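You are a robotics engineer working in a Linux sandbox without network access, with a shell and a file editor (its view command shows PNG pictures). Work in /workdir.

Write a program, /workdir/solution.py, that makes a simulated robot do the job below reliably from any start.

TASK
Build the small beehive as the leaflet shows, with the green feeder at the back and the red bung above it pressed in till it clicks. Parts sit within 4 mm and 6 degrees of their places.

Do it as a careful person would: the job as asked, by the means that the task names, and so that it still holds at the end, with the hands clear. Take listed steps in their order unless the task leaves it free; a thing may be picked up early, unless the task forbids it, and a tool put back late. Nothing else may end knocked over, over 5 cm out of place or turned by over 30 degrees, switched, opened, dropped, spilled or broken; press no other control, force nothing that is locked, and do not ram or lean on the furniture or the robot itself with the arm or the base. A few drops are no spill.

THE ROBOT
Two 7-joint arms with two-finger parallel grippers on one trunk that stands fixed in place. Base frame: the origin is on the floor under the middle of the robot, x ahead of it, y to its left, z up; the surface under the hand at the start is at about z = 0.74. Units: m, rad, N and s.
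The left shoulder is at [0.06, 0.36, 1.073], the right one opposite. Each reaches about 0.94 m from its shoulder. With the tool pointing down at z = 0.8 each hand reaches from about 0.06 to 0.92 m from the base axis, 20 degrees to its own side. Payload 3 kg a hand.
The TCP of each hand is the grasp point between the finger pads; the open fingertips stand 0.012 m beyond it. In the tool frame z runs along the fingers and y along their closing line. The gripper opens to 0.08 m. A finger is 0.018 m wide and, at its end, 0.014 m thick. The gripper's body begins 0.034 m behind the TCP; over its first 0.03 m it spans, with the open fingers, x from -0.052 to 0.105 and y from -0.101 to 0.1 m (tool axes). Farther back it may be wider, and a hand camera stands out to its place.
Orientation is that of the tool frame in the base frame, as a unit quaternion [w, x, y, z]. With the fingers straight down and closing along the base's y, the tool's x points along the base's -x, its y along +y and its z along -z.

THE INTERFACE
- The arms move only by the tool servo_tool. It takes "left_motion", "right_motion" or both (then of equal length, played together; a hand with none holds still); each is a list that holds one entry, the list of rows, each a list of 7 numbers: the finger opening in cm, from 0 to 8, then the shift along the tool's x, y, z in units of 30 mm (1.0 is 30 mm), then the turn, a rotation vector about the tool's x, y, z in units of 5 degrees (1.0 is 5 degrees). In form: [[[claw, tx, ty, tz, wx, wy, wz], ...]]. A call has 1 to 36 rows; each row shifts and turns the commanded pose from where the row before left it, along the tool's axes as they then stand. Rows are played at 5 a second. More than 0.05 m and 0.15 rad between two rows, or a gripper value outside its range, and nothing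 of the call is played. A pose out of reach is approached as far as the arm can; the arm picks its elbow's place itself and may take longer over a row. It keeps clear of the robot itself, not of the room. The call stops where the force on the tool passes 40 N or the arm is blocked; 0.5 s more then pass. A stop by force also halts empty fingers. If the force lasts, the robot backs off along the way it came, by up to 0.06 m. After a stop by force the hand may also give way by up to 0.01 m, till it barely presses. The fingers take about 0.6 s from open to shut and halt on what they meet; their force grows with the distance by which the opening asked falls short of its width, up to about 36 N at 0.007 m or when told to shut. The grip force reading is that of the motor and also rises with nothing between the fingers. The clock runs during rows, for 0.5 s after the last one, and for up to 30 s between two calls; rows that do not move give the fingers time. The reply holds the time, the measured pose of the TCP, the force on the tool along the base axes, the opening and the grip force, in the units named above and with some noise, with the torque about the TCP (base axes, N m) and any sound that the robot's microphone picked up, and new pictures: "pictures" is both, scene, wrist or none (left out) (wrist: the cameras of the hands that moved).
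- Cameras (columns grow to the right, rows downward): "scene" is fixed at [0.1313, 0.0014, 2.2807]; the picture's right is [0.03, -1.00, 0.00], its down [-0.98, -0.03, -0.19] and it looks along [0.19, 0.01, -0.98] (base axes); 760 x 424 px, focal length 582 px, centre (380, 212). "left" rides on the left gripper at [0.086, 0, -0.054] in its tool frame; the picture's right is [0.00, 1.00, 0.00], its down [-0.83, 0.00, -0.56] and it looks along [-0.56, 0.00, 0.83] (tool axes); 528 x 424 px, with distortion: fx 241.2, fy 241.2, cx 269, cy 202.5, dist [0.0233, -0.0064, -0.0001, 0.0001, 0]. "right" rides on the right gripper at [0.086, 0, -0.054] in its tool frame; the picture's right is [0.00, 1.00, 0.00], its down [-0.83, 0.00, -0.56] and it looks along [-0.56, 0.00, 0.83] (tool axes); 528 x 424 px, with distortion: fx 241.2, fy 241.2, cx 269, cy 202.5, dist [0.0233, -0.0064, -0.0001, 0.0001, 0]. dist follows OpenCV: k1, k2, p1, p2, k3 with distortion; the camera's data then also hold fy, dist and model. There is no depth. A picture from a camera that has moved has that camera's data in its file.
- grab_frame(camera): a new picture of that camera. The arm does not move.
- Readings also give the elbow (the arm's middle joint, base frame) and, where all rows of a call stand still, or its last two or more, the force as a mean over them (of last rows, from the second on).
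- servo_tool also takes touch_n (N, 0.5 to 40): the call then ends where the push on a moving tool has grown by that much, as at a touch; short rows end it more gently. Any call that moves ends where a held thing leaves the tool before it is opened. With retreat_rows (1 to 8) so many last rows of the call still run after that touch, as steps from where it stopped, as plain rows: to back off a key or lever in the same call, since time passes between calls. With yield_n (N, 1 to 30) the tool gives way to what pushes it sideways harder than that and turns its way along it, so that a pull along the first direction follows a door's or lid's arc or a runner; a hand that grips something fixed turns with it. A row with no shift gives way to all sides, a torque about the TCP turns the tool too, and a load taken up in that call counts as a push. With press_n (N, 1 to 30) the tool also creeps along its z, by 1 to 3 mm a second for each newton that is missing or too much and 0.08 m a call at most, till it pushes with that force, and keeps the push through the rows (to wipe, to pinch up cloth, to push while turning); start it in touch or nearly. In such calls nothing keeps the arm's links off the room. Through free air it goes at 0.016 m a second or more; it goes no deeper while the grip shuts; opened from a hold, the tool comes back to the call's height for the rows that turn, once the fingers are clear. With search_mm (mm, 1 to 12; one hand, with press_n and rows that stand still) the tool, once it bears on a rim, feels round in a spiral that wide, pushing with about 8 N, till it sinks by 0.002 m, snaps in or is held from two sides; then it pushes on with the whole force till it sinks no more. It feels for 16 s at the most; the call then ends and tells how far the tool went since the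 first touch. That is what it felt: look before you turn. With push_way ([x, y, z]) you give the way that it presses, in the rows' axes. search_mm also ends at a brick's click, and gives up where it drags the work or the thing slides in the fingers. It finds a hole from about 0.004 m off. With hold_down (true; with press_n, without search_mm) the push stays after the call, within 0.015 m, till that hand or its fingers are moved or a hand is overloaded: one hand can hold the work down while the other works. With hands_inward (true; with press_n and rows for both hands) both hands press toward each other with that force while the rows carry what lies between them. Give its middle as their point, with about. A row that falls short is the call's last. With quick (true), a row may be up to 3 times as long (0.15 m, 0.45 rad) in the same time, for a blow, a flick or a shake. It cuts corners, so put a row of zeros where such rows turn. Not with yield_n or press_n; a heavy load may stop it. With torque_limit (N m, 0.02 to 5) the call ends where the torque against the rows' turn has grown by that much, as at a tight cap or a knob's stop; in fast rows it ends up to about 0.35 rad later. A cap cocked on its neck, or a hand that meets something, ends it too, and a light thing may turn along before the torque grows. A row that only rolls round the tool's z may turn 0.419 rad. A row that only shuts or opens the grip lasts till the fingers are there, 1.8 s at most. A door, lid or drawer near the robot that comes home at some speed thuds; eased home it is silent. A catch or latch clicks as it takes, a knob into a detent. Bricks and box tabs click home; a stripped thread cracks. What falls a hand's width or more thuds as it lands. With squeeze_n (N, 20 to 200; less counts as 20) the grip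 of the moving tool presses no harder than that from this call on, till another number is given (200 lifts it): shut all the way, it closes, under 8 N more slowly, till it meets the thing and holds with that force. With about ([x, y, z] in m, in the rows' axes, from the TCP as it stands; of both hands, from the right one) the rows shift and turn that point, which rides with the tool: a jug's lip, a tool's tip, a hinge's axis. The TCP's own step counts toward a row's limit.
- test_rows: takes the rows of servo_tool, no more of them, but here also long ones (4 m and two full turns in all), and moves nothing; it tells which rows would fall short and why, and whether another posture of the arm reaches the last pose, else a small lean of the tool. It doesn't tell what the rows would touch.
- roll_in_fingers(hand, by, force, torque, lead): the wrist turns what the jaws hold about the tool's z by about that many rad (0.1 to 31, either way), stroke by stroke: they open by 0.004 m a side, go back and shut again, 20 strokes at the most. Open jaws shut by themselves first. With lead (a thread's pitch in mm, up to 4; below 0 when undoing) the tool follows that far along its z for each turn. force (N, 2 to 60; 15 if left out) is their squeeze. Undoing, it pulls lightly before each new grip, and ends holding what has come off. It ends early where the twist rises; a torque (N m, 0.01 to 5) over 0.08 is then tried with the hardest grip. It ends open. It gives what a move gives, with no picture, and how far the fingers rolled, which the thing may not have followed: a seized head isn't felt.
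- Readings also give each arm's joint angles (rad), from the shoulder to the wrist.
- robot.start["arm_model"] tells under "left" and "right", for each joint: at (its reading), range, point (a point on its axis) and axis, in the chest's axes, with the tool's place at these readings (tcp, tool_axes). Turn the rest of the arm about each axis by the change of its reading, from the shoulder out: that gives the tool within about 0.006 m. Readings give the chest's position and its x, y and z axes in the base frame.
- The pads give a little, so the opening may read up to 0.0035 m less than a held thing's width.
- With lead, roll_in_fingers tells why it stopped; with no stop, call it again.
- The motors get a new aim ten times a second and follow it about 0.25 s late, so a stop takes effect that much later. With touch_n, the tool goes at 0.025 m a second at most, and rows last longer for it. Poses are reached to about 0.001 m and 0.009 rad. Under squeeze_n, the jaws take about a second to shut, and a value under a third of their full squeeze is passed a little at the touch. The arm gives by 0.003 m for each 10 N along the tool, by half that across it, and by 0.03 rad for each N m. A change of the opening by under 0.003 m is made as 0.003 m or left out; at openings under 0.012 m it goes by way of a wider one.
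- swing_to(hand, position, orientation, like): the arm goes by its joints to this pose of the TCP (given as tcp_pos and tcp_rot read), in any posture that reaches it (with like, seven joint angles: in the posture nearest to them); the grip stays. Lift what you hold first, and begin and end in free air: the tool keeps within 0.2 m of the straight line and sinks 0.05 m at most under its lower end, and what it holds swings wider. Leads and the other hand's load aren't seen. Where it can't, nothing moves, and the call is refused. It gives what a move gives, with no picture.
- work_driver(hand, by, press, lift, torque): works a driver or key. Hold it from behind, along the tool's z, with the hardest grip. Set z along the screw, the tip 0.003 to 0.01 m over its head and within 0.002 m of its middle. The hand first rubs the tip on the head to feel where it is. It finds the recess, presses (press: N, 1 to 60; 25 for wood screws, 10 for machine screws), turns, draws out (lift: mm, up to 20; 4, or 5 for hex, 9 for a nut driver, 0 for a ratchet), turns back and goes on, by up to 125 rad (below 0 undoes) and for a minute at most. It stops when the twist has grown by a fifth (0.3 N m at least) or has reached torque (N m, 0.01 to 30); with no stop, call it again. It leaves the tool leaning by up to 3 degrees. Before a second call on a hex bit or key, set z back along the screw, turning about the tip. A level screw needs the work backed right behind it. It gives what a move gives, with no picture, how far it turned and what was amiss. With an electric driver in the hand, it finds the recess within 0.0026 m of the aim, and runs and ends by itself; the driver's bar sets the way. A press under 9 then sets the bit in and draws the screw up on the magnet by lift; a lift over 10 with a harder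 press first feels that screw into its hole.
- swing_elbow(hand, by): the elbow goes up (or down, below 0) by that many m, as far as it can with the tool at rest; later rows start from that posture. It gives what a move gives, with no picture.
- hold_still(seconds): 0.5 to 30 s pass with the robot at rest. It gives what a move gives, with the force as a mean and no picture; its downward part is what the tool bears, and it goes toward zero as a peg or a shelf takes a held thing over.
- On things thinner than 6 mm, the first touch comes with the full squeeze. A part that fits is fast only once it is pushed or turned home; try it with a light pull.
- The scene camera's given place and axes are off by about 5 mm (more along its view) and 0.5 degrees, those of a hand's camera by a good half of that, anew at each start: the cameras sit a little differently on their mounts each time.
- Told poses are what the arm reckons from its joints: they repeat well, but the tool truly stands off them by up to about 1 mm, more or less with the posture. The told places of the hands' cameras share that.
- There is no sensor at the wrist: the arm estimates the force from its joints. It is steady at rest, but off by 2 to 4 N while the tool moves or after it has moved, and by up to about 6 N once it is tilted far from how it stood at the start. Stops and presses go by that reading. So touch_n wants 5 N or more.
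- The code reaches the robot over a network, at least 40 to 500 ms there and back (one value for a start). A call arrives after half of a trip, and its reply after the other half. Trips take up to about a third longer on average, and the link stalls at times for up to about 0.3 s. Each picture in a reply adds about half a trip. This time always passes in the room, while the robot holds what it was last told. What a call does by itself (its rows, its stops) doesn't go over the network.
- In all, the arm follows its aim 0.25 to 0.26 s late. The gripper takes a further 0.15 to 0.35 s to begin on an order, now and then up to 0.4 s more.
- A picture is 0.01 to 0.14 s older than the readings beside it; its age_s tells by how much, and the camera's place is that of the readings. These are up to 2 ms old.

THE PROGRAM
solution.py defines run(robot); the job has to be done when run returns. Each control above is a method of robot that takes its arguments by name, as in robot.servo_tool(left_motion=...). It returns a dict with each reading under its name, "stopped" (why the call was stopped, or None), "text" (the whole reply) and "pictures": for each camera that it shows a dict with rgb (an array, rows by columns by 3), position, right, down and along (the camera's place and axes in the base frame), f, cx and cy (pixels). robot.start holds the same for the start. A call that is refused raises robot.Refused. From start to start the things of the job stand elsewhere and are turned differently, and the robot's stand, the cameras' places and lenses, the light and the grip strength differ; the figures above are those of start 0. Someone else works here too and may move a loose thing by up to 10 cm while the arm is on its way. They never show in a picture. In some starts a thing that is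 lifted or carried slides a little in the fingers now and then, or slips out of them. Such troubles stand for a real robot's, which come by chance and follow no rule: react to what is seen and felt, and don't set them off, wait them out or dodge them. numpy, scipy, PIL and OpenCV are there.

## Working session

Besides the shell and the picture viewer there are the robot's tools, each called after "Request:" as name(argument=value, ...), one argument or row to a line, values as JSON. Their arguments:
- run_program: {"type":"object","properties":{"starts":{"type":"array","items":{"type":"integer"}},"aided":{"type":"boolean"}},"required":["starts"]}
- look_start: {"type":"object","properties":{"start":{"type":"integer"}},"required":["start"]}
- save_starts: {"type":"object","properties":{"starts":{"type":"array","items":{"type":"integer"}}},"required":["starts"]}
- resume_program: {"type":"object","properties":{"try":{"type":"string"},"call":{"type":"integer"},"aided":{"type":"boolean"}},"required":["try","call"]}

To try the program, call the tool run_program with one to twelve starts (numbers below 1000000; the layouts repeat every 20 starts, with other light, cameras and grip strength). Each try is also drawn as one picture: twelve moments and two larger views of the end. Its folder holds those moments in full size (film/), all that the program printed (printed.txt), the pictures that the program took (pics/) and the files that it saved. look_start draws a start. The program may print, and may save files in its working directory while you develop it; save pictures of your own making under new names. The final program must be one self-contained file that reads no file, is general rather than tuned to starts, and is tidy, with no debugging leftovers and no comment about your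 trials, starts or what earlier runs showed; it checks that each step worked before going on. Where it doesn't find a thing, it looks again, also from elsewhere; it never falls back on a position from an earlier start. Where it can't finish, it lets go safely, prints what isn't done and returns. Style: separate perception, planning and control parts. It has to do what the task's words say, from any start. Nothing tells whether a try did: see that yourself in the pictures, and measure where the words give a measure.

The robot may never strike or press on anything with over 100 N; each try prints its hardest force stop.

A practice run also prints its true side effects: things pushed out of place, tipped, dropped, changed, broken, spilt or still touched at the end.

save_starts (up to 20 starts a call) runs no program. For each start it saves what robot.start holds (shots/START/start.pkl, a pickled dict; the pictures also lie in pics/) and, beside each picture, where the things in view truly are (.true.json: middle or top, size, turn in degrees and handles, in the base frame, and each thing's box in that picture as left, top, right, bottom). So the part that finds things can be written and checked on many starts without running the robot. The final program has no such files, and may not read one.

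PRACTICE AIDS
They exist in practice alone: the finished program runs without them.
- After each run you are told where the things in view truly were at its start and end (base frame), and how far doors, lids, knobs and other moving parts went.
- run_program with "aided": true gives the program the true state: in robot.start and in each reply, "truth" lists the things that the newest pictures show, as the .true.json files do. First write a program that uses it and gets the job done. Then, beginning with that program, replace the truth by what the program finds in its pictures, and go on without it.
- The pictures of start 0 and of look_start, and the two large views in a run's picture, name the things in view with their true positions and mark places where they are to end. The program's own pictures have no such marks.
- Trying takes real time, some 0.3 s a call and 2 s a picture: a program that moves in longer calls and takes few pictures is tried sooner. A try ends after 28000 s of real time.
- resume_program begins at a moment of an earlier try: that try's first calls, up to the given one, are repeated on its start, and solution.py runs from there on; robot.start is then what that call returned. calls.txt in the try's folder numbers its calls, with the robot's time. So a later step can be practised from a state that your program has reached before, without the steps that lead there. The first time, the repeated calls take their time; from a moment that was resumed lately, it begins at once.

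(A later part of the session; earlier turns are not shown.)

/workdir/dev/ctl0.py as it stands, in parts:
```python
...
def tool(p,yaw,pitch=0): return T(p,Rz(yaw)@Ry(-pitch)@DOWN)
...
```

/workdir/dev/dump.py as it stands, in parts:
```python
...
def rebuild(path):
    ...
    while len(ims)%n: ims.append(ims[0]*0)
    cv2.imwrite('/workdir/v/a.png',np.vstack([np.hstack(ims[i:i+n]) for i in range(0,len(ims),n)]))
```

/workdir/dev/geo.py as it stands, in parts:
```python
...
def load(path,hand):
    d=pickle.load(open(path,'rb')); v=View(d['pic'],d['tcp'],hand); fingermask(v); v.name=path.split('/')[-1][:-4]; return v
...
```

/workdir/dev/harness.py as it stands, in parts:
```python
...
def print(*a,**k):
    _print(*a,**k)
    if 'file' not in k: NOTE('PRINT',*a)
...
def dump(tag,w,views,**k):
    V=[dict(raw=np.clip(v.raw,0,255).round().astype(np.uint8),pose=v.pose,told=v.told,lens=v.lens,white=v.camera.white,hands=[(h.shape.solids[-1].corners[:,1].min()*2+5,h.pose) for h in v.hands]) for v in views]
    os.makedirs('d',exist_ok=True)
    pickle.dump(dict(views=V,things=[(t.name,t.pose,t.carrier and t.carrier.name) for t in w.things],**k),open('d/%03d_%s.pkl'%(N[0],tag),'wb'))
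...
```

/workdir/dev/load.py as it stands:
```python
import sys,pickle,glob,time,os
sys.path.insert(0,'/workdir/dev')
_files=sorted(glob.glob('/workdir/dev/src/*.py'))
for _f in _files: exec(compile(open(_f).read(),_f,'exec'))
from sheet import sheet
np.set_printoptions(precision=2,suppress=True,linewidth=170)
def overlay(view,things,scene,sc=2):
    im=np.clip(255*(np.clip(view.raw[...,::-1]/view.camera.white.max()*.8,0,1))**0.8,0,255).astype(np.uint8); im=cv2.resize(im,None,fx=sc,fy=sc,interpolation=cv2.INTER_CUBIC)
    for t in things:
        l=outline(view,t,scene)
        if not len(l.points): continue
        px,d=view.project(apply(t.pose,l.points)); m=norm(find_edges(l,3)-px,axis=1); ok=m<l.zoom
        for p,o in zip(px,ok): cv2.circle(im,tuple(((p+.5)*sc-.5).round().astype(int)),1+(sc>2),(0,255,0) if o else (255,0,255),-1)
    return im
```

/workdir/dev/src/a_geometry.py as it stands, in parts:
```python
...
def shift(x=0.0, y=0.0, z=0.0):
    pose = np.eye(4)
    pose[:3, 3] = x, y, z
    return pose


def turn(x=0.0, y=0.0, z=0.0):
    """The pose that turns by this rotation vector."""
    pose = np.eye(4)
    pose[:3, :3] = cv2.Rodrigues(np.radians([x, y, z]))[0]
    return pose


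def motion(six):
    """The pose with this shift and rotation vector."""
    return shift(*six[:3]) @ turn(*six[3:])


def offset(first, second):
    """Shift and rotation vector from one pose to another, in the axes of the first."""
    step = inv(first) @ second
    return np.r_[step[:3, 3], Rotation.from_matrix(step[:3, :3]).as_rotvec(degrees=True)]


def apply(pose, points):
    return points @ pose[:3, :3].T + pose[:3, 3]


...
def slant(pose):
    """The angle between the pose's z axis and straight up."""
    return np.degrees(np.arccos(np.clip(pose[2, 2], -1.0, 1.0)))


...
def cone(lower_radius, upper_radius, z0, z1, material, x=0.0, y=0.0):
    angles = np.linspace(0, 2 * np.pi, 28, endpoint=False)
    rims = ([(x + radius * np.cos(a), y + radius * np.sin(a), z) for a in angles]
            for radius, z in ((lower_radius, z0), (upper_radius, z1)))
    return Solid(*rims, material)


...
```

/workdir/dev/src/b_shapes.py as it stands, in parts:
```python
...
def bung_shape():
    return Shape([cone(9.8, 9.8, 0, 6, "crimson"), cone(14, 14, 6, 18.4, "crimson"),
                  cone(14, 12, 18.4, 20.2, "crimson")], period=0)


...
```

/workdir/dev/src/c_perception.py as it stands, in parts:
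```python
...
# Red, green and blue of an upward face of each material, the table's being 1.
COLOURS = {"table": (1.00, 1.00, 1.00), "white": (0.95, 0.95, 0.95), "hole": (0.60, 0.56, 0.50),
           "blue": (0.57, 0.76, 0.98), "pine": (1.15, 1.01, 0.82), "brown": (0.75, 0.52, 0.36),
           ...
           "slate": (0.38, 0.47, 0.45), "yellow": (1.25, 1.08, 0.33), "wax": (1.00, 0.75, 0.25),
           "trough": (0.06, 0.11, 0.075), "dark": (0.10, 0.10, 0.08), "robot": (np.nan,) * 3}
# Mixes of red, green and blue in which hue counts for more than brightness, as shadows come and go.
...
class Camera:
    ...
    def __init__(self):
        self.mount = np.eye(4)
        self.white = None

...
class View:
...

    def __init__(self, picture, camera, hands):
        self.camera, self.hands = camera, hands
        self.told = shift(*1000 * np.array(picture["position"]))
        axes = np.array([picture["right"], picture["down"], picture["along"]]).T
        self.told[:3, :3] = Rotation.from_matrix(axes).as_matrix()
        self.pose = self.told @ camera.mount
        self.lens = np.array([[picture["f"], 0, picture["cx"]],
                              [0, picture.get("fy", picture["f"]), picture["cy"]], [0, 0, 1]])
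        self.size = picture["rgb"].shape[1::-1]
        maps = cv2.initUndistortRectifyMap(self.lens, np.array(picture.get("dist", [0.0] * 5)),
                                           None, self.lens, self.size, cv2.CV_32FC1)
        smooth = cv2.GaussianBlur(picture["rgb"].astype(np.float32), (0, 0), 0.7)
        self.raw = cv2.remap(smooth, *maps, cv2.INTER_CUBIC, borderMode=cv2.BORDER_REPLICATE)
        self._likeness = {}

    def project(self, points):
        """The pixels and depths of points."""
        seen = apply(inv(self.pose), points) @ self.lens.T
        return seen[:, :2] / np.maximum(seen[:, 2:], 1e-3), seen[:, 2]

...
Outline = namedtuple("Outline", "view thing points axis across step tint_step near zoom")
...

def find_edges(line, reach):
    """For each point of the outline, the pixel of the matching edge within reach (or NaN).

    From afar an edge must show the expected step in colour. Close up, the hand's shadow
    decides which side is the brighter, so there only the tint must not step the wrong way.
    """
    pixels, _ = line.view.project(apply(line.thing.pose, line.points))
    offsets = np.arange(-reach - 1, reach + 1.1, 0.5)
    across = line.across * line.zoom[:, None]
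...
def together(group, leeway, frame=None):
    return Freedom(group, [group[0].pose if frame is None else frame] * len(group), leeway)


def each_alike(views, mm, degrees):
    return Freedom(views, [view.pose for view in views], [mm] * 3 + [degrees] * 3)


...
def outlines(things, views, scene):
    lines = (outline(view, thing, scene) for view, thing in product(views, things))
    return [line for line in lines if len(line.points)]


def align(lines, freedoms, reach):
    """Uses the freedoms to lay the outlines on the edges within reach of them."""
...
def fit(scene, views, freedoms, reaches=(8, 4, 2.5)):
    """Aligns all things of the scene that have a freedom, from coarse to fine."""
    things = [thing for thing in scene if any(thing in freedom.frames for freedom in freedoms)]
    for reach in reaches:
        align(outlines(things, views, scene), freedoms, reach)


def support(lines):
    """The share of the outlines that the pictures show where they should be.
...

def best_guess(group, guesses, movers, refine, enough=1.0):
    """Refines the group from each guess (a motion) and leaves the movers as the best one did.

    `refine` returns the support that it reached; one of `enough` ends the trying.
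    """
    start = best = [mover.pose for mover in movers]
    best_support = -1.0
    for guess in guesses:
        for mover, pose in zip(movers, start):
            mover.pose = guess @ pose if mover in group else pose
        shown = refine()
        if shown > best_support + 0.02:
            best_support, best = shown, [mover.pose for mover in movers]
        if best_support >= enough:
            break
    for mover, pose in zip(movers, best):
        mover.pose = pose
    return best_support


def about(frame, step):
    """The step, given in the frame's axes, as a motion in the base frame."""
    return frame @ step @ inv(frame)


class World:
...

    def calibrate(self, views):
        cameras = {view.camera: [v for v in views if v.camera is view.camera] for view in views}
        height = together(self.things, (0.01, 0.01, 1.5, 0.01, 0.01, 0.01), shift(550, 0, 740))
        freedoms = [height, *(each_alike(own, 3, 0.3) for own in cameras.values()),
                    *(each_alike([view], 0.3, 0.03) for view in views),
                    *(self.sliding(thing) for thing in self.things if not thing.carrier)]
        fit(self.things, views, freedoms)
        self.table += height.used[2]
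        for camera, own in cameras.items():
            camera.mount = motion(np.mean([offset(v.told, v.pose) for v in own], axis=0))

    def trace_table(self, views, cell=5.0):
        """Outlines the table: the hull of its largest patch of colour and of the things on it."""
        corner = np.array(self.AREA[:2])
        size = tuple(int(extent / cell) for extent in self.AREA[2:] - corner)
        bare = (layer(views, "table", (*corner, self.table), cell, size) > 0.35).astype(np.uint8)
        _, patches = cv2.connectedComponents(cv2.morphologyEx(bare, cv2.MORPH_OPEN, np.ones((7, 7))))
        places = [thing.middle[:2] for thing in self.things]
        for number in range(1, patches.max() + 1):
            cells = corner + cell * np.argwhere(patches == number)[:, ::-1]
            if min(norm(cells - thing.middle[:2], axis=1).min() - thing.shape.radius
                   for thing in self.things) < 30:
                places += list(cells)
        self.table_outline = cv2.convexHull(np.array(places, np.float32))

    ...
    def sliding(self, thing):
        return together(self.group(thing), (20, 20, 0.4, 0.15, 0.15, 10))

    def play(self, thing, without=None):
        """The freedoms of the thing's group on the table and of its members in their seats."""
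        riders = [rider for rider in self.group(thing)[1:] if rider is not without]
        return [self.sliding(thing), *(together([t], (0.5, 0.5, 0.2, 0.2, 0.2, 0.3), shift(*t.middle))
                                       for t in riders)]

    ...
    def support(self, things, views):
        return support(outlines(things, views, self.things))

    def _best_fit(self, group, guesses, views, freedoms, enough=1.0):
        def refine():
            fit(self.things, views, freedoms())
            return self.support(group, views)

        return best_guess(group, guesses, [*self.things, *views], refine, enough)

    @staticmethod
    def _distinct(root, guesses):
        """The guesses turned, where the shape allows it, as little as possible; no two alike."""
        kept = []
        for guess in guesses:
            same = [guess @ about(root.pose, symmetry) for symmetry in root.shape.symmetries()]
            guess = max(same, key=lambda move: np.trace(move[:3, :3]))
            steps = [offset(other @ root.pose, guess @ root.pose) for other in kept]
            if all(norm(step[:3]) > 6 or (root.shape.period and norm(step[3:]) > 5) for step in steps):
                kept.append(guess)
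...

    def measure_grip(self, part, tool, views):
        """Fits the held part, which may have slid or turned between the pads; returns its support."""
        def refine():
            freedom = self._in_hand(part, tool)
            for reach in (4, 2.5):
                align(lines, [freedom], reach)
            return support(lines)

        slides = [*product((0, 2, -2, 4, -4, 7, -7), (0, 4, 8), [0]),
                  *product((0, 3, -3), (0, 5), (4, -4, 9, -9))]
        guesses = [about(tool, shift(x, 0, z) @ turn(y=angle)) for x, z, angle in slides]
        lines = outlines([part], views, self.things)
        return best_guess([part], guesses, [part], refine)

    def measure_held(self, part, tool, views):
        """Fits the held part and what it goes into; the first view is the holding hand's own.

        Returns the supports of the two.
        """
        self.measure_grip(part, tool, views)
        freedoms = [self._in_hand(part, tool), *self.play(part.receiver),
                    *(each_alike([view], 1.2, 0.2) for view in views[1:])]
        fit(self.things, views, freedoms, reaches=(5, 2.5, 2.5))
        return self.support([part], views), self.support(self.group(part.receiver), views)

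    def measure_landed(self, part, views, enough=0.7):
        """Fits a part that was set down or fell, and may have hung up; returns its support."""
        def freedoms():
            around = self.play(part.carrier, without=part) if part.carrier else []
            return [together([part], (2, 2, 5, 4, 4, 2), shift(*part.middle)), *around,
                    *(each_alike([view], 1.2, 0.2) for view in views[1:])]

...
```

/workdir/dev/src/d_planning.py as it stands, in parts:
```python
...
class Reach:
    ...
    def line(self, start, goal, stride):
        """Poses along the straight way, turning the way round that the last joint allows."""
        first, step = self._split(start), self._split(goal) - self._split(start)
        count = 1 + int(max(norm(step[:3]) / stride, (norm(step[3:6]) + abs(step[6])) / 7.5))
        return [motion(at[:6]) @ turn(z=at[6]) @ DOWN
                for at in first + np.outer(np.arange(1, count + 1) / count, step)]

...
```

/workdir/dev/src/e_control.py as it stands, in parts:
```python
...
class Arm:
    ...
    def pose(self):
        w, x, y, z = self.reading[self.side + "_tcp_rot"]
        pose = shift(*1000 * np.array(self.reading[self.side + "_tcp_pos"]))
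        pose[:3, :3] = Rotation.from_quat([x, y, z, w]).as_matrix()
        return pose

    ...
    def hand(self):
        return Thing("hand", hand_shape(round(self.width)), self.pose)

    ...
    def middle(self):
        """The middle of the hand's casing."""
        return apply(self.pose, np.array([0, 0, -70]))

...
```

Request:
resume_program(
  try="runs/015_start2",
  call=272,
  aided=true,
)

```text
start 2: the program ran to its end; ended at 536 s after 50 calls; force stops 0; side effects: none; picture: runs/017_start2/film.png
truly, at the start (base frame, m): hive floor middle [0.602, 0.15, 0.767], turned -92.0 degrees; entrance block middle [0.661, 0.477, 0.748], turned -97.0 degrees; hive body middle [0.881, 0.271, 0.796], turned -101.0 degrees; comb frame middle [0.496, 0.416, 0.793], turned 0.0 degrees; comb frame middle [0.496, 0.382, 0.793], turned 0.0 degrees; comb frame middle [0.496, 0.314, 0.793], turned 0.0 degrees; comb frame middle [0.496, 0.28, 0.793], turned 0.0 degrees; frame feeder middle [0.496, 0.348, 0.793], turned 0.0 degrees; crown board middle [0.451, -0.054, 0.751], turned -3.0 degrees; queen cage middle [0.686, -0.292, 0.767], turned 160.0 degrees; hive roof middle [0.673, -0.07, 0.782], turned -1.0 degrees; feed bung middle [0.441, -0.196, 0.75], turned 116.0 degrees; frame stand middle [0.496, 0.348, 0.789], turned 0.0 degrees; cage block middle [0.52, -0.225, 0.755], turned -90.0 degrees
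truly, at the end (base frame, m): hive floor middle [0.602, 0.15, 0.767], turned -92.0 degrees; entrance block middle [0.525, 0.152, 0.776], turned -92.0 degrees; hive body middle [0.62, 0.15, 0.84], turned -92.0 degrees; comb frame middle [0.654, 0.149, 0.844], turned -92.0 degrees; comb frame middle [0.62, 0.15, 0.844], turned -91.0 degrees; comb frame middle [0.586, 0.152, 0.844], turned -91.0 degrees; frame feeder middle [0.688, 0.147, 0.844], turned -92.0 degrees; crown board middle [0.621, 0.151, 0.901], turned -92.0 degrees; queen cage middle [0.686, -0.292, 0.767], turned 160.0 degrees; hive roof middle [0.673, -0.07, 0.782], turned -1.0 degrees; feed bung middle [0.688, 0.119, 0.899], turned 88.0 degrees; frame stand middle [0.496, 0.348, 0.789], turned 0.0 degrees; leaflet middle [0.911, -0.219, 0.873], turned -99.0 degrees; cage block middle [0.52, -0.225, 0.755], turned -90.0 degrees
touch 2.6 [683.4 116.7 916.4] [-1.5  0.4  2.7] 26.2  [684 117 905] y86 t2
 open [683.5 116.6 916.4] [-1.7  0.3  2.5] 42.2  [687 120 905] y88 t8
 regrip [683.5 116.4 925.3] [-1.7 -0.7 -3.5] 26.2  [687 120 913] y88 t8
touch 2.0 [681.6 114.  917.1] [-1.5  0.2  0.4] 26.2  [686 117 905] y88 t8
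 open [681.6 114.  917.1] [-1.9  0.2  0.1] 42.2  [686 117 905] y88 t8
 regrip [681.7 113.9 926.2] [-1.   0.2 -1.7] 26.2  [686 117 913] y88 t8
touch 1.4 [680.9 114.6 918. ] [-1.4 -0.1  1.8] 26.2  [685 118 905] y88 t8
 open [680.9 114.6 918. ] [-1.8  0.2  1.4] 42.2  [685 118 905] y88 t8
 regrip [681.5 114.3 927.3] [-1.9  0.6 -1.5] 26.0  [685 117 913] y88 t8
touch -2.0 [684.5 117.3 918.9] [-2.2 -0.4  1.1] 26.0  [688 120 905] y88 t9
 open [684.5 117.3 918.9] [-2.2  0.4  1. ] 42.0  [688 120 905] y88 t9
up [684.5 117.3 953.5] [-2.3  0.5 -2.7] 0.0  [688 120 905] y88 t9
touch [686.1 118.9 927.4] [-1.6  0.1  0.6] 0.0  [688 120 904] y88 t7
push [686.2 118.9 927.4] [-2.5 -0.7  3.7] 0.0  [688 120 904] y88 t7
push [686.2 118.9 927.3] [-3.5 -1.3  6.7] 0.0  [688 120 904] y88 t7
push [686.2 118.8 927.1] [-5.  -2.8 10.9] 0.0  [688 120 904] y88 t7
push [686.  118.3 926.3] [-6.3 -4.1 13.8] 0.0  [688 120 903] y88 t5
push [686.3 118.3 925.7] [-8.4 -5.9 18.2] 0.0  [688 120 903] y88 t5
push [685.7 117.9 924.9] [-9.8 -7.3 19.8] 0.0  [688 120 902] y88 t3
push [685.4 117.5 924.1] [-11.2  -9.   22.4] 0.0  [688 120 902] y88 t1
push [685.4 117.2 921. ] [-11.5  -8.2  22.4] 0.0 heard: snap [688 120 899] y88 t1
end [686.4 119.4 946.8] [-1.5  1.3 -2.6] 0.0 heard: snap [688 119 899] y88 t1
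```

```bash
cd /workdir; cat > dev/t_own.py <<'E'
"""in-hand fit from nominal: own view only vs both; error against truth in tool axes"""
import sys; _a=sys.argv[1:]; __name__='x'
exec(open('/workdir/dev/dump.py').read())
M={'floor':'hive floor','body':'hive body','feeder':'frame feeder','bung':'feed bung','roof':'hive roof'}
np.set_printoptions(precision=1); res={}
for run in _a:
    H={h[0]:h for h in pickle.load(open(run+'/hist.pkl','rb'))}; last=-99
    for f in sorted(glob.glob(run+'/d/*_held.pkl')):
        n=int(os.path.basename(f)[:3]); first=n-last>12; last=n
        if not first: continue
        w,V,t,d=rebuild(f); tool=d['tool']
        T=[x for k in (n-1,n) for x in H[k][2].get('truth',[]) if x['name']==M.get(t.name,t.name)]
        if not T: continue
        tr=min(T,key=lambda x:norm(np.array(x['centre'])*1000-t.middle)); c=np.array(tr['centre'])*1000
        if tr.get('tilt',0)>1: continue
        g=min((gr@s for _,gr in t.handling.grips for s in [np.eye(4)]),key=lambda gr:norm(offset(t.pose@gr,tool)*[1,1,.3,1,1,1 if t.shape.period else 0.3]))
        out=[]
        for views in (V[:1],V):
            t.pose=tool@inv(g); s=w.measure_grip(t,tool,views); out+=[*((t.middle-c)@tool[:3,:3]),slant(t.pose),s]
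        res.setdefault(t.name,[]).append(out)
for k,v in res.items():
    v=np.array(v); print(k,len(v),'own mean',v.mean(0)[:4],'sd',v.std(0)[:4],'max',abs(v).max(0)[:4],'sup %.2f'%v[:,4].min(),'| both sd',v.std(0)[5:9],'max',abs(v).max(0)[5:9])
E
python dev/t_own.py runs/015_start*
```

```text
entrance block 8 own mean [-0.2  0.  -0.4  1.9] sd [1.4 0.3 2.2 2.6] max [2.5 0.5 5.8 8.5] sup 0.81 | both sd [1.1 0.3 0.9 0.9] max [2.5 0.4 2.2 2.9]
body 8 own mean [-0.   0.4 -0.4  0.6] sd [0.8 0.6 0.4 0.5] max [1.4 1.4 1.1 1.9] sup 0.79 | both sd [0.8 0.6 0.5 0.5] max [1.5 1.4 1.3 1.8]
feeder 7 own mean [-0.7  0.2  0.2  0.4] sd [0.5 0.4 0.4 0.1] max [1.3 0.8 0.9 0.5] sup 0.86 | both sd [0.5 0.3 0.5 0.1] max [1.3 0.7 0.8 0.5]
comb frame 23 own mean [-0.6  0.1 -0.4  0.5] sd [0.4 0.4 0.9 0.2] max [1.4 1.2 3.6 1.2] sup 0.78 | both sd [0.4 0.4 0.5 0.3] max [1.3 1.  1.  1.2]
crown board 12 own mean [-0.6  0.8  0.1  0.5] sd [0.6 0.5 0.4 0.3] max [1.7 1.3 0.8 1. ] sup 0.72 | both sd [0.6 0.5 0.4 0.2] max [1.7 1.5 0.8 0.8]
bung 7 own mean [-2.2  0.5  0.7  1.1] sd [0.8 0.6 0.5 0.9] max [3.7 1.1 1.9 2.9] sup 0.74 | both sd [0.7 0.6 0.5 1. ] max [3.7 1.1 1.9 3. ]
queen cage 2 own mean [-1.7 -0.1  4.9  8.4] sd [1.3 0.1 2.4 5.3] max [ 3.   0.1  7.3 13.7] sup 0.63 | both sd [0.7 0.3 4.4 7.1] max [ 0.9  0.4  8.8 15. ]
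roof 1 own mean [1.2 0.2 0.  0.2] sd [0. 0. 0. 0.] max [1.2 0.2 0.  0.2] sup 0.89 | both sd [0. 0. 0. 0.] max [0.4 0.2 0.1 0.1]
```

```bash
cd /workdir; cat > dev/t_nom.py <<'E'
import sys; _a=sys.argv[1:]; __name__='x'
exec(open('/workdir/dev/dump.py').read())
M={'floor':'hive floor','body':'hive body','feeder':'frame feeder','bung':'feed bung','roof':'hive roof'}
ims=[]
for f in _a:
    run=f.split('/d/')[0]; H={h[0]:h for h in pickle.load(open(run+'/hist.pkl','rb'))}; n=int(os.path.basename(f)[:3])
    w,V,t,d=rebuild(f); tool=d['tool']; v=V[0]
    T=[x for k in (n-1,n) for x in H[k][2].get('truth',[]) if x['name']==M.get(t.name,t.name)]
    g=min((gr for _,gr in t.handling.grips),key=lambda gr:norm(offset(t.pose@gr,tool)*[1,1,.3,1,1,.3])); t.pose=tool@inv(g)
    print(f[-25:],t.middle,T[0]['centre'],T[0]['size'],T[0].get('tilt'),slant(t.pose))
    sc=4;h=(60,90)
    im=overlay(v,[t],w.things,sc); c=np.clip(v.project(t.middle[None])[0][0],h,np.subtract(v.size,h)).astype(int)*sc
    ims.append(im[c[1]-h[1]*sc:c[1]+h[1]*sc,c[0]-h[0]*sc:c[0]+h[0]*sc])
cv2.imwrite('/workdir/v/a.png',np.hstack(ims))
E
grep -h "held queen" runs/015_start[05]/log.txt | cut -c1-100; python dev/t_nom.py runs/015_start2/d/271_held.pkl runs/015_start0/d/$(grep -m1 "held queen" runs/015_start0/log.txt | cut -c1-3)_held.pkl runs/015_start5/d/$(grep -m1 "held queen" runs/015_start5/log.txt | cut -c1-3)_held.pkl
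```

```text
445  790 held queen cage [67.8 75.9] inhand [ 0.9  0.3 -0.9 -0.6 -0.3  0. ] obs [-1.  -0.3  0.1  0.1
389  813 held queen cage [67.1 85.6] inhand [  8.6  -0.4  -3.5   1.  -11.3  -0.2] obs [ 0.7  0.1 -0.
015_start2/d/271_held.pkl [686.17 116.86 920.89] [0.687, 0.117, 0.921] [0.028, 0.028, 0.02] 0 0.38775133387479993
015_start0/d/445_held.pkl [639.23 104.48 940.15] [0.639, 0.104, 0.941] [0.024, 0.024, 0.055] 1 0.25613882296453
015_start5/d/389_held.pkl [596.2  190.06 938.99] [0.596, 0.184, 0.94] [0.024, 0.024, 0.055] 1 12.161768895494626
```

View /workdir/v/a.png

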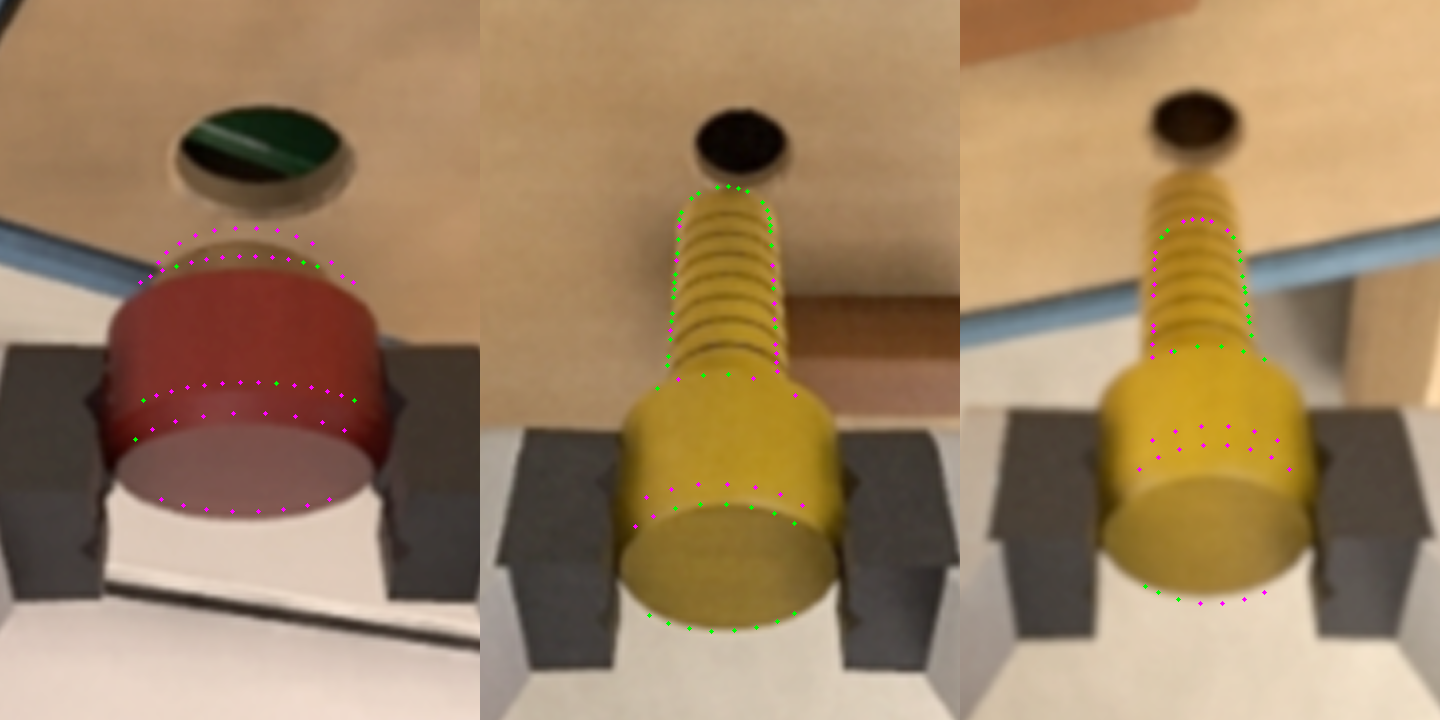

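```bash
cd /workdir; cp -r dev/src dev/src_015; python - <<'E'
import re
p='dev/src/c_perception.py'; s=open(p).read()
s=s.replace('"hole": (0.60, 0.56, 0.50)','"hole": (0.60, 0.53, 0.43)')
s=s.replace('''           "trough": (0.06, 0.11, 0.075), "dark": (0.10, 0.10, 0.08), "robot": (np.nan,) * 3}''','''           "cork": (0.85, 0.62, 0.40), "trough": (0.06, 0.11, 0.075), "dark": (0.10, 0.10, 0.08),
           "robot": (np.nan,) * 3}''')
a=s.index('def best_guess'); b=s.index('def about(')
s=s[:a]+'''def best_guess(group, guesses, movers, refine, head_start=0.02):
    """Refines the group from each guess (a motion) and leaves the movers as the best one did.

    `refine` returns the support that it reached. The first guess is the expected one: another
    must beat it by the head start.
    """
    start = best = [mover.pose for mover in movers]
    best_support, to_beat = 0.0, -1.0
    for number, guess in enumerate(guesses):
        for mover, pose in zip(movers, start):
            mover.pose = guess @ pose if mover in group else pose
        shown = refine()
        if shown > to_beat:
            best_support, best = shown, [mover.pose for mover in movers]
            to_beat = shown + (0.01 if number else head_start)
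        if to_beat > 0.97:
            break
    for mover, pose in zip(movers, best):
        mover.pose = pose
    return best_support


'''+s[b:]
a=s.index('    @staticmethod\n    def _in_hand')
s=s[:a]+'''    def measure_grip(self, part, tool, views):
        """Fits the held part, which may have slid or turned between the pads; returns its support."""
        def refine():
            freedom = together([part], leeway, tool)
            for reach in (4, 2.5):
                align(lines, [freedom], reach)
            return support(lines)

        guesses = [shift(z=-slide) for slide in (0, 3, 5, 7, 9)]
        leeway = (0.5, 0.3, 0.5, 0.3, 0.3, 0.01)
        if part.shape.period:
            guesses += [about(tool, shift(x, 0, z) @ turn(y=angle)) for x, z, angle in
                        [*product((3, -3, 6, -6), (0, 5), [0]), *product((0, 3, -3), [0], (4, -4, 9, -9))]]
            leeway = (LEE, 0.3, LEE, 1.0, LEE, 0.5)
        lines = outlines([part], views, self.things)
        return best_guess([part], guesses, [part], refine, head_start=HEAD)

    def measure_landed(self, part, views):
        """Fits a part that was let go at its believed pose, or hung up above; returns its support."""
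        def freedoms():
            around = self.play(part.carrier, without=part) if part.carrier else []
            return [together([part], (2, 2, 2, 2, 2, 2), shift(*part.middle)), *around,
                    *(each_alike([view], 1.2, 0.2) for view in views[1:])]

        hang_ups = [(0, 0, 0), (6, 0, 0), (13, 0, 0), (20, 0, 0), (5, 0, 5), (5, 0, -5), (4, 3, 0),
                    (4, -3, 0), (10, 0, 9), (10, 0, -9)]
        guesses = [about(part.pose @ shift(*part.shape.middle), motion((0, 0, z, x, y, 0)))
                   for z, x, y in hang_ups]
        return self._best_fit([part], guesses, views, freedoms, head_start=0.1)
LEE,HEAD=1.5,0.08
'''
s=s.replace('''    def _best_fit(self, group, guesses, views, freedoms, enough=1.0):''','''    def _best_fit(self, group, guesses, views, freedoms, head_start=0.02):''').replace("refine, enough)","refine, head_start)")
open(p,'w').write(s)
p='dev/src/b_shapes.py'; s=open(p).read()
s=s.replace('cone(9.8, 9.8, 0, 6, "crimson")','cone(9.8, 9.8, 0, 6, "cork")')
open(p,'w').write(s)
p='dev/t_own.py'; s=open(p).read()
s=s.replace("g=min((gr@s for _,gr in t.handling.grips for s in [np.eye(4)]),key=lambda gr:norm(offset(t.pose@gr,tool)*[1,1,.3,1,1,1 if t.shape.period else 0.3]))",
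"g=min((gr for _,gr in t.handling.grips if abs(slant(gr)-slant(tool))<4),key=lambda gr:norm(offset(t.pose@gr,tool)*[1,1,.3,1,1,1 if t.shape.period else 0.3]),default=None)\n        if g is None: continue")
s=s.replace("np.set_print","exec(os.environ.get('SET',''));np.set_print")
open(p,'w').write(s)
E
for v in "LEE,HEAD=1.5,0.08" "LEE,HEAD=0.7,0.12"; do echo $v; SET=$v python dev/t_own.py runs/015_start* & done; wait
```

```text
LEE,HEAD=1.5,0.08
LEE,HEAD=0.7,0.12
entrance block 8 own mean [0.3 0.  0.5 0.3] sd [2.9 0.3 1.2 0.2] max [7.9 0.5 3.4 0.7] sup 0.80 | both sd [0.9 0.3 0.4 0.2] max [1.7 0.4 0.7 0.5]
body 8 own mean [-0.6  0.3 -0.2  0.5] sd [0.8 0.6 0.4 0.3] max [2.  1.4 0.9 1.1] sup 0.72 | both sd [0.8 0.6 0.4 0.5] max [1.5 1.4 1.3 1.8]
feeder 7 own mean [-0.6  0.2 -0.2  0.4] sd [0.6 0.4 1.3 0.1] max [1.3 0.9 3.2 0.7] sup 0.78 | both sd [0.5 0.4 1.1 0.1] max [1.3 0.7 2.6 0.6]
comb frame 23 own mean [-0.5  0.1 -0.5  0.5] sd [0.5 0.4 1.4 0.2] max [1.2 1.2 6.7 1.1] sup 0.79 | both sd [0.4 0.4 0.4 0.2] max [1.2 1.  1.  1.2]
crown board 12 own mean [-0.5  0.8  0.1  0.5] sd [0.5 0.5 0.4 0.2] max [1.6 1.3 0.8 0.9] sup 0.74 | both sd [0.5 0.5 0.4 0.2] max [1.6 1.5 0.8 0.8]
bung 7 own mean [-1.6  0.5  0.5  0.4] sd [0.9 0.6 0.8 0.1] max [3.2 1.  2.1 0.5] sup 0.69 | both sd [0.9 0.6 0.8 0.1] max [3.2 1.  2.1 0.5]
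queen cage 2 own mean [-0.5 -0.   0.5  0.4] sd [0.1 0.2 0.4 0.1] max [0.6 0.3 0.9 0.5] sup 0.59 | both sd [0.1 0.3 0.4 0.1] max [0.4 0.3 0.8 0.5]
roof 1 own mean [1.3 0.2 0.  0.2] sd [0. 0. 0. 0.] max [1.3 0.2 0.  0.2] sup 0.89 | both sd [0. 0. 0. 0.] max [0.5 0.2 0.  0.1]
entrance block 8 own mean [-0.4  0.   0.3  0.5] sd [1.1 0.3 0.6 0.5] max [2.3 0.5 1.8 1.9] sup 0.80 | both sd [1.  0.3 0.7 0.6] max [2.3 0.4 1.9 1.9]
body 8 own mean [-0.4  0.4 -0.3  0.5] sd [0.8 0.6 0.4 0.3] max [2.  1.5 0.9 1.1] sup 0.72 | both sd [0.8 0.6 0.5 0.5] max [1.5 1.4 1.3 1.8]
feeder 7 own mean [-0.7  0.2  0.   0.4] sd [0.5 0.4 0.7 0.1] max [1.2 0.9 1.3 0.6] sup 0.88 | both sd [0.5 0.3 0.7 0.1] max [1.3 0.7 1.5 0.6]
comb frame 23 own mean [-0.6  0.1 -0.4  0.5] sd [0.4 0.4 0.8 0.2] max [1.3 1.2 3.2 1.2] sup 0.78 | both sd [0.4 0.4 0.7 0.3] max [1.3 1.  2.9 1.7]
crown board 12 own mean [-0.5  0.8  0.1  0.5] sd [0.5 0.5 0.4 0.2] max [1.7 1.3 0.8 0.9] sup 0.74 | both sd [0.5 0.5 0.4 0.2] max [1.6 1.5 0.8 0.8]
bung 7 own mean [-1.6  0.5  0.5  0.4] sd [0.9 0.6 0.8 0.1] max [3.2 1.  2.1 0.5] sup 0.69 | both sd [0.9 0.6 0.8 0.1] max [3.2 1.  2.1 0.5]
queen cage 2 own mean [-0.5 -0.   0.5  0.4] sd [0.1 0.2 0.4 0.1] max [0.6 0.3 0.9 0.5] sup 0.59 | both sd [0.1 0.3 0.4 0.1] max [0.4 0.3 0.8 0.5]
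roof 1 own mean [1.3 0.2 0.  0.2] sd [0. 0. 0. 0.] max [1.3 0.2 0.  0.2] sup 0.89 | both sd [0. 0. 0. 0.] max [0.5 0.2 0.1 0.1]
```

```bash
cd /workdir; cat > dev/t_tip.py <<'E'
import sys; _a=sys.argv[1:]; __name__='x'
exec(open('/workdir/dev/dump.py').read())
ims=[]
for run in _a:
  seen=set()
  for f in sorted(glob.glob(run+'/d/*_loc.pkl')):
    w,V,t,d=rebuild(f); v=V[0]
    k=int(np.argmin([norm(h.pose[:3,3]-v.pose[:3,3]) for h in v.hands]))
    if k in seen: continue
    seen.add(k); tool=v.hands[k].pose
    sc=5; im=overlay(v,[],w.things,sc)
    b=box(-9,9,40,54.5,-3,12,'x')
    for e in b.edges:
        p=((v.project(apply(tool,e))[0]+.5)*sc-.5).round().astype(int); cv2.line(im,tuple(p[0]),tuple(p[1]),(0,255,0),1)
    c=(v.project(apply(tool,np.array([[0,47,0.]])))[0][0]*sc).astype(int)
    im=im[c[1]-170:c[1]+170,c[0]-170:c[0]+170].copy(); cv2.putText(im,run[-6:]+'LR'[k],(5,20),0,.6,(0,255,255),2); ims.append(im)
while len(ims)%4: ims.append(ims[0]*0)
cv2.imwrite('/workdir/v/a.png',np.vstack([np.hstack(ims[i:i+4]) for i in range(0,len(ims),4)]))
E
python dev/t_tip.py runs/015_start{0,2,3,5,6,7}
```

```text
(no output)
```

View /workdir/v/a.png

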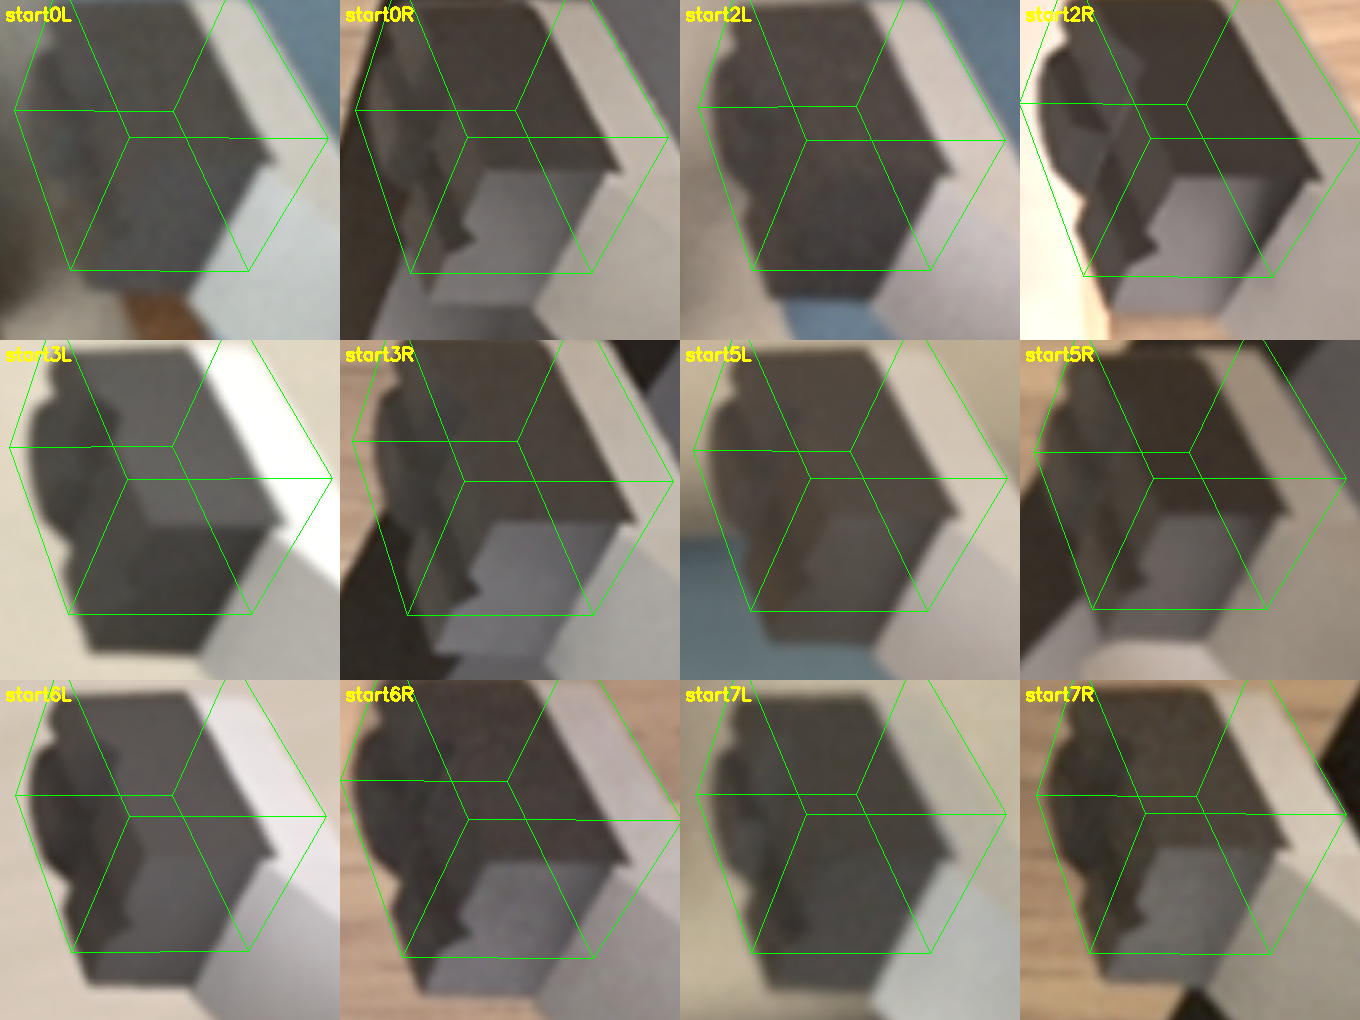

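```bash
cd /workdir; cat > dev/t_pad.py <<'E'
import sys; _a=sys.argv[1:]; __name__='x'
exec(open('/workdir/dev/dump.py').read())
from scipy.optimize import least_squares
def segs(p):
    X,Y,T,B=p; out=[]
    for s in SIDES:
        out+=[((X,s*43,T),(X,s*(Y-1.5),T)),((-X,s*43.5,B),(-X,s*(Y-2.5),B)),((X,s*Y,T-2),(X,s*Y,B+2)),((X,s*44,B),(X,s*(Y-2),B))]
    return np.array(out,float)
def line(v,hand,p):
    S=segs(p); pts=np.linspace(S[:,0],S[:,1],6,axis=1).reshape(-1,3); ways=np.repeat(S[:,1]-S[:,0],6,0); ways/=norm(ways,axis=1,keepdims=True)
    px=v.project(apply(hand.pose,pts))[0]; al=v.project(apply(hand.pose,pts+ways))[0]-px; ac=al[:,::-1]*(-1,1)/norm(al,axis=1,keepdims=True); n=len(pts)
    return Outline(v,hand,pts,np.zeros(n,int),ac,np.zeros((n,3)),np.zeros((n,2)),np.ones(n,bool),np.ones(n))
D=[]
for run in _a:
  cnt={}
  for f in sorted(glob.glob(run+'/d/*_loc.pkl')):
    w,V,t,d=rebuild(f); v=V[0]
    k=int(np.argmin([norm(h.pose[:3,3]-v.pose[:3,3]) for h in v.hands])); cnt[k]=cnt.get(k,0)+1
    if cnt[k]<=3: D.append((run[-6:]+'LR'[k],v,v.hands[k]))
p=np.array([9,51,10,-7.])
for reach in (5,4,3,3):
    Ls=[line(v,h,p) for _,v,h in D]; E=[find_edges(l,reach) for l in Ls]
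    def res(q,flat=True):
        r=np.array([np.sum(l.across*(l.view.project(apply(l.thing.pose,line(l.view,l.thing,q).points))[0]-e),axis=1) for l,e in zip(Ls,E)])
        return np.nan_to_num(r).ravel() if flat else r
    p=least_squares(res,p,loss='soft_l1',f_scale=1.5).x; print(p)
r=res(p,False); np.set_printoptions(precision=1)
seen=set()
for (n,_,_),x in zip(D,r):
    if n not in seen: print(n,np.nanmedian(x.reshape(8,6),1),np.isnan(x).sum()); seen.add(n)
E
python dev/t_pad.py runs/015_start* 2>&1 | grep -v Warn
```

```text
  if n not in seen: print(n,np.nanmedian(x.reshape(8,6),1),np.isnan(x).sum()); seen.add(n)
[ 8.57 49.89  9.38 -6.43]
[ 8.6  49.43  9.3  -6.1 ]
[ 8.77 49.28  9.14 -5.95]
[ 8.8  49.26  9.12 -5.92]
start0L [-1.3 -1.3  0.5 -1.9  1.9  2.5  1.1  2.7] 5
start0R [-1.6 -1.6  0.5 -0.9  1.4  0.7  1.8  1. ] 3
start1L [-0.4 -0.6  2.5 -0.   0.2  0.7  1.6  nan] 10
start2L [-1.  -1.1 -0.  -1.5  0.6  1.   0.9 -2.1] 7
start2R [-1.  -0.4 -1.8  nan  1.1 -0.1  2.6  0.5] 7
start3L [ 0.4  0.8  0.5  1.  -1.1 -0.9  0.9 -1.4] 0
start3R [-1.2 -0.2 -1.  -1.4  0.7 -0.3  3.2 -0.1] 10
start5L [ 0.6  0.4  0.8  0.3 -0.1  0.1  0.9  nan] 11
start5R [ 1.   0.3  0.1  1.9  0.7  0.1 -0.6  0. ] 7
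start6L [ 0.9  1.   0.3  0.9 -0.6 -0.5  0.4  nan] 8
start6R [-0.1  0.5  0.4  0.4  0.4 -0.1  0.6 -0. ] 5
start7L [ 0.4  2.   0.9  1.2 -1.6 -1.  -0.1  nan] 7
start7R [ 0.1 -0.6  1.3  0.2 -0.1  0.7  0.3  0.5] 5
start8L [ 1.   0.8  0.7  1.8 -1.1 -1.  -0.8 -0.7] 7
```

```bash
cd /workdir; cat dev/t_survey.py | head -30; ls runs/015_start2/pics | head -8; python - <<'E'
p='/workdir/dev/src/c_perception.py'; s=open(p).read()
s=s.replace('''    def __init__(self, picture, camera, hands):
        self.camera, self.hands = camera, hands
''','''    def __init__(self, picture, camera, hands):
        """The first of the hands is the one that carries the camera."""
        self.camera, self.hands = camera, hands
''')
s=s.replace('''def find_edges(line, reach):''','''def pad_outline(view):
    """The plain edges of the rubber pads on the camera's own hand, opened wide."""
    ends = np.array([[(8.8, 43, 9.1), (8.8, 47.8, 9.1)], [(-8.8, 43.5, -5.9), (-8.8, 47, -5.9)],
                     [(8.8, 49.3, 7), (8.8, 49.3, -4)]])
    ends = np.vstack([ends, ends * (1, -1, 1)])
    points = np.linspace(ends[:, 0], ends[:, 1], 6, axis=1).reshape(-1, 3)
    hand, count = view.hands[0], len(points)
    first, last = (view.project(apply(hand.pose, ends[:, end]))[0] for end in (0, 1))
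    across = (last - first)[:, ::-1] * (-1, 1) / norm(last - first, axis=1, keepdims=True)
    return Outline(view, hand, points, np.zeros(count, int), np.repeat(across, 6, axis=0),
                   np.zeros((count, 3)), np.zeros((count, 2)), np.ones(count, bool), np.ones(count))


def find_edges(line, reach):''')
a=s.index('    def calibrate'); b=s.index('    def trace_table')
s=s[:a]+'''    def calibrate(self, views):
        """Fits the cameras' mounts to the things far off and to the hands' own pads close by."""
        mounts = {view.camera: each_alike([v for v in views if v.camera is view.camera], 3, 0.3)
                  for view in views}
        height = together(self.things, (0.01, 0.01, 1.5, 0.01, 0.01, 0.01), shift(550, 0, 740))
        freedoms = [height, *mounts.values(),
                    *(together([view, view.hands[0]], [0.6] * 3 + [0.05] * 3) for view in views),
                    *(self.sliding(thing) for thing in self.things if not thing.carrier)]
        fit(self.things, views, freedoms, reaches=(8, 4))
        for reach in (5, 3, 2.5):
            align(outlines(self.things, views, self.things) + [pad_outline(view) for view in views],
                  freedoms, reach)
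        self.table += height.used[2]
        for camera, freedom in mounts.items():
            camera.mount = camera.mount @ motion(freedom.used)

'''+s[b:]
open(p,'w').write(s)
E
```

```text
from load import *
NAMES={'hive floor':floor_shape(),'hive body':body_shape(),'frame stand':stand_shape(),'hive roof':roof_shape(),'crown board':board_shape(),'entrance block':entrance_shape(),'cage block':block_shape(),'queen cage':cage_shape(),'feed bung':bung_shape()}
def go(path,show=False):
    log=pickle.load(open(path,'rb')); cams={'left':Camera(),'right':Camera()}
    views=[View(e['pic'],cams[e['side']],[Thing('h',hand_shape(round(w)),p) for w,p in e['hands']]) for e in log]
    for c in cams.values(): c.balance([v for v in views if v.camera is c])
    truth={t['name']:t for e in log for t in e['truth']}
    t0=time.time(); groups=[]; scene=[]; sc={}
    for n,s in NAMES.items():
        g=[Thing(n,s,shift(z=740))]
        if n=='frame stand': g+=[Thing('f',feeder_shape() if k==0 else comb_shape(),shift(0,34*k,750.2)) for k in range(-2,3)]
        F=search(g,views,(200,-600,1000,750)); sc[n]=[round(float(f[0]),2) for f in F[:2]]
        for t in g: t.pose=F[0][1]@t.pose
        groups.append(g); scene+=g
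    t1=time.time()
    def err(t):
        x=truth[t.name]; p=t.shape.period or 1e-9
        return np.r_[t.middle[:2]-1000*np.array(x['centre'][:2]),(bearing(t.pose[:2,0])-x['yaw']+p/2)%p-p/2]
    e0={g[0].name:err(g[0]) for g in groups}
    fr=[together(g,(20,20,.3,.1,.1,10)) for g in groups]+[together(scene,(.01,.01,3,.01,.01,.01),shift(550,0,740))]
    fr+=[each_alike([v for v in views if v.camera is c],3,.3) for c in cams.values()]+[each_alike([v],.3,.03) for v in views]
    fit(scene,views,scene,fr); t2=time.time()
    print(path,'white',[c.white.round() for c in cams.values()],'t %.0f %.0f'%(t1-t0,t2-t1),'z',fr[9].used[2].round(2),fr[10].used,fr[11].used)
    for g in groups:
        s=support(g,views,scene); extra=''
        if g[0].shape.period==360:
            t=g[0]; keep=t.pose; c=t.shape.middle; t.pose=keep@shift(*c)@turn(z=180)@shift(*-c); fit(g,views,scene,[together(g,(20,20,.3,.1,.1,10))],(3,)); extra='flipped %.2f'%support(g,views,scene); t.pose=keep
        print('  %-15s'%g[0].name,sc[g[0].name],e0[g[0].name].round(1),err(g[0]).round(1),'%.2f'%s,extra)
    if show: sheet([overlay(views[i],scene,scene) for i in show],2,'/workdir/v/a.png')
if __name__=='__main__':
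000_left.json
000_left.png
000_right.json
000_right.png
000_scene.json
000_scene.png
008_left.json
008_left.png
```

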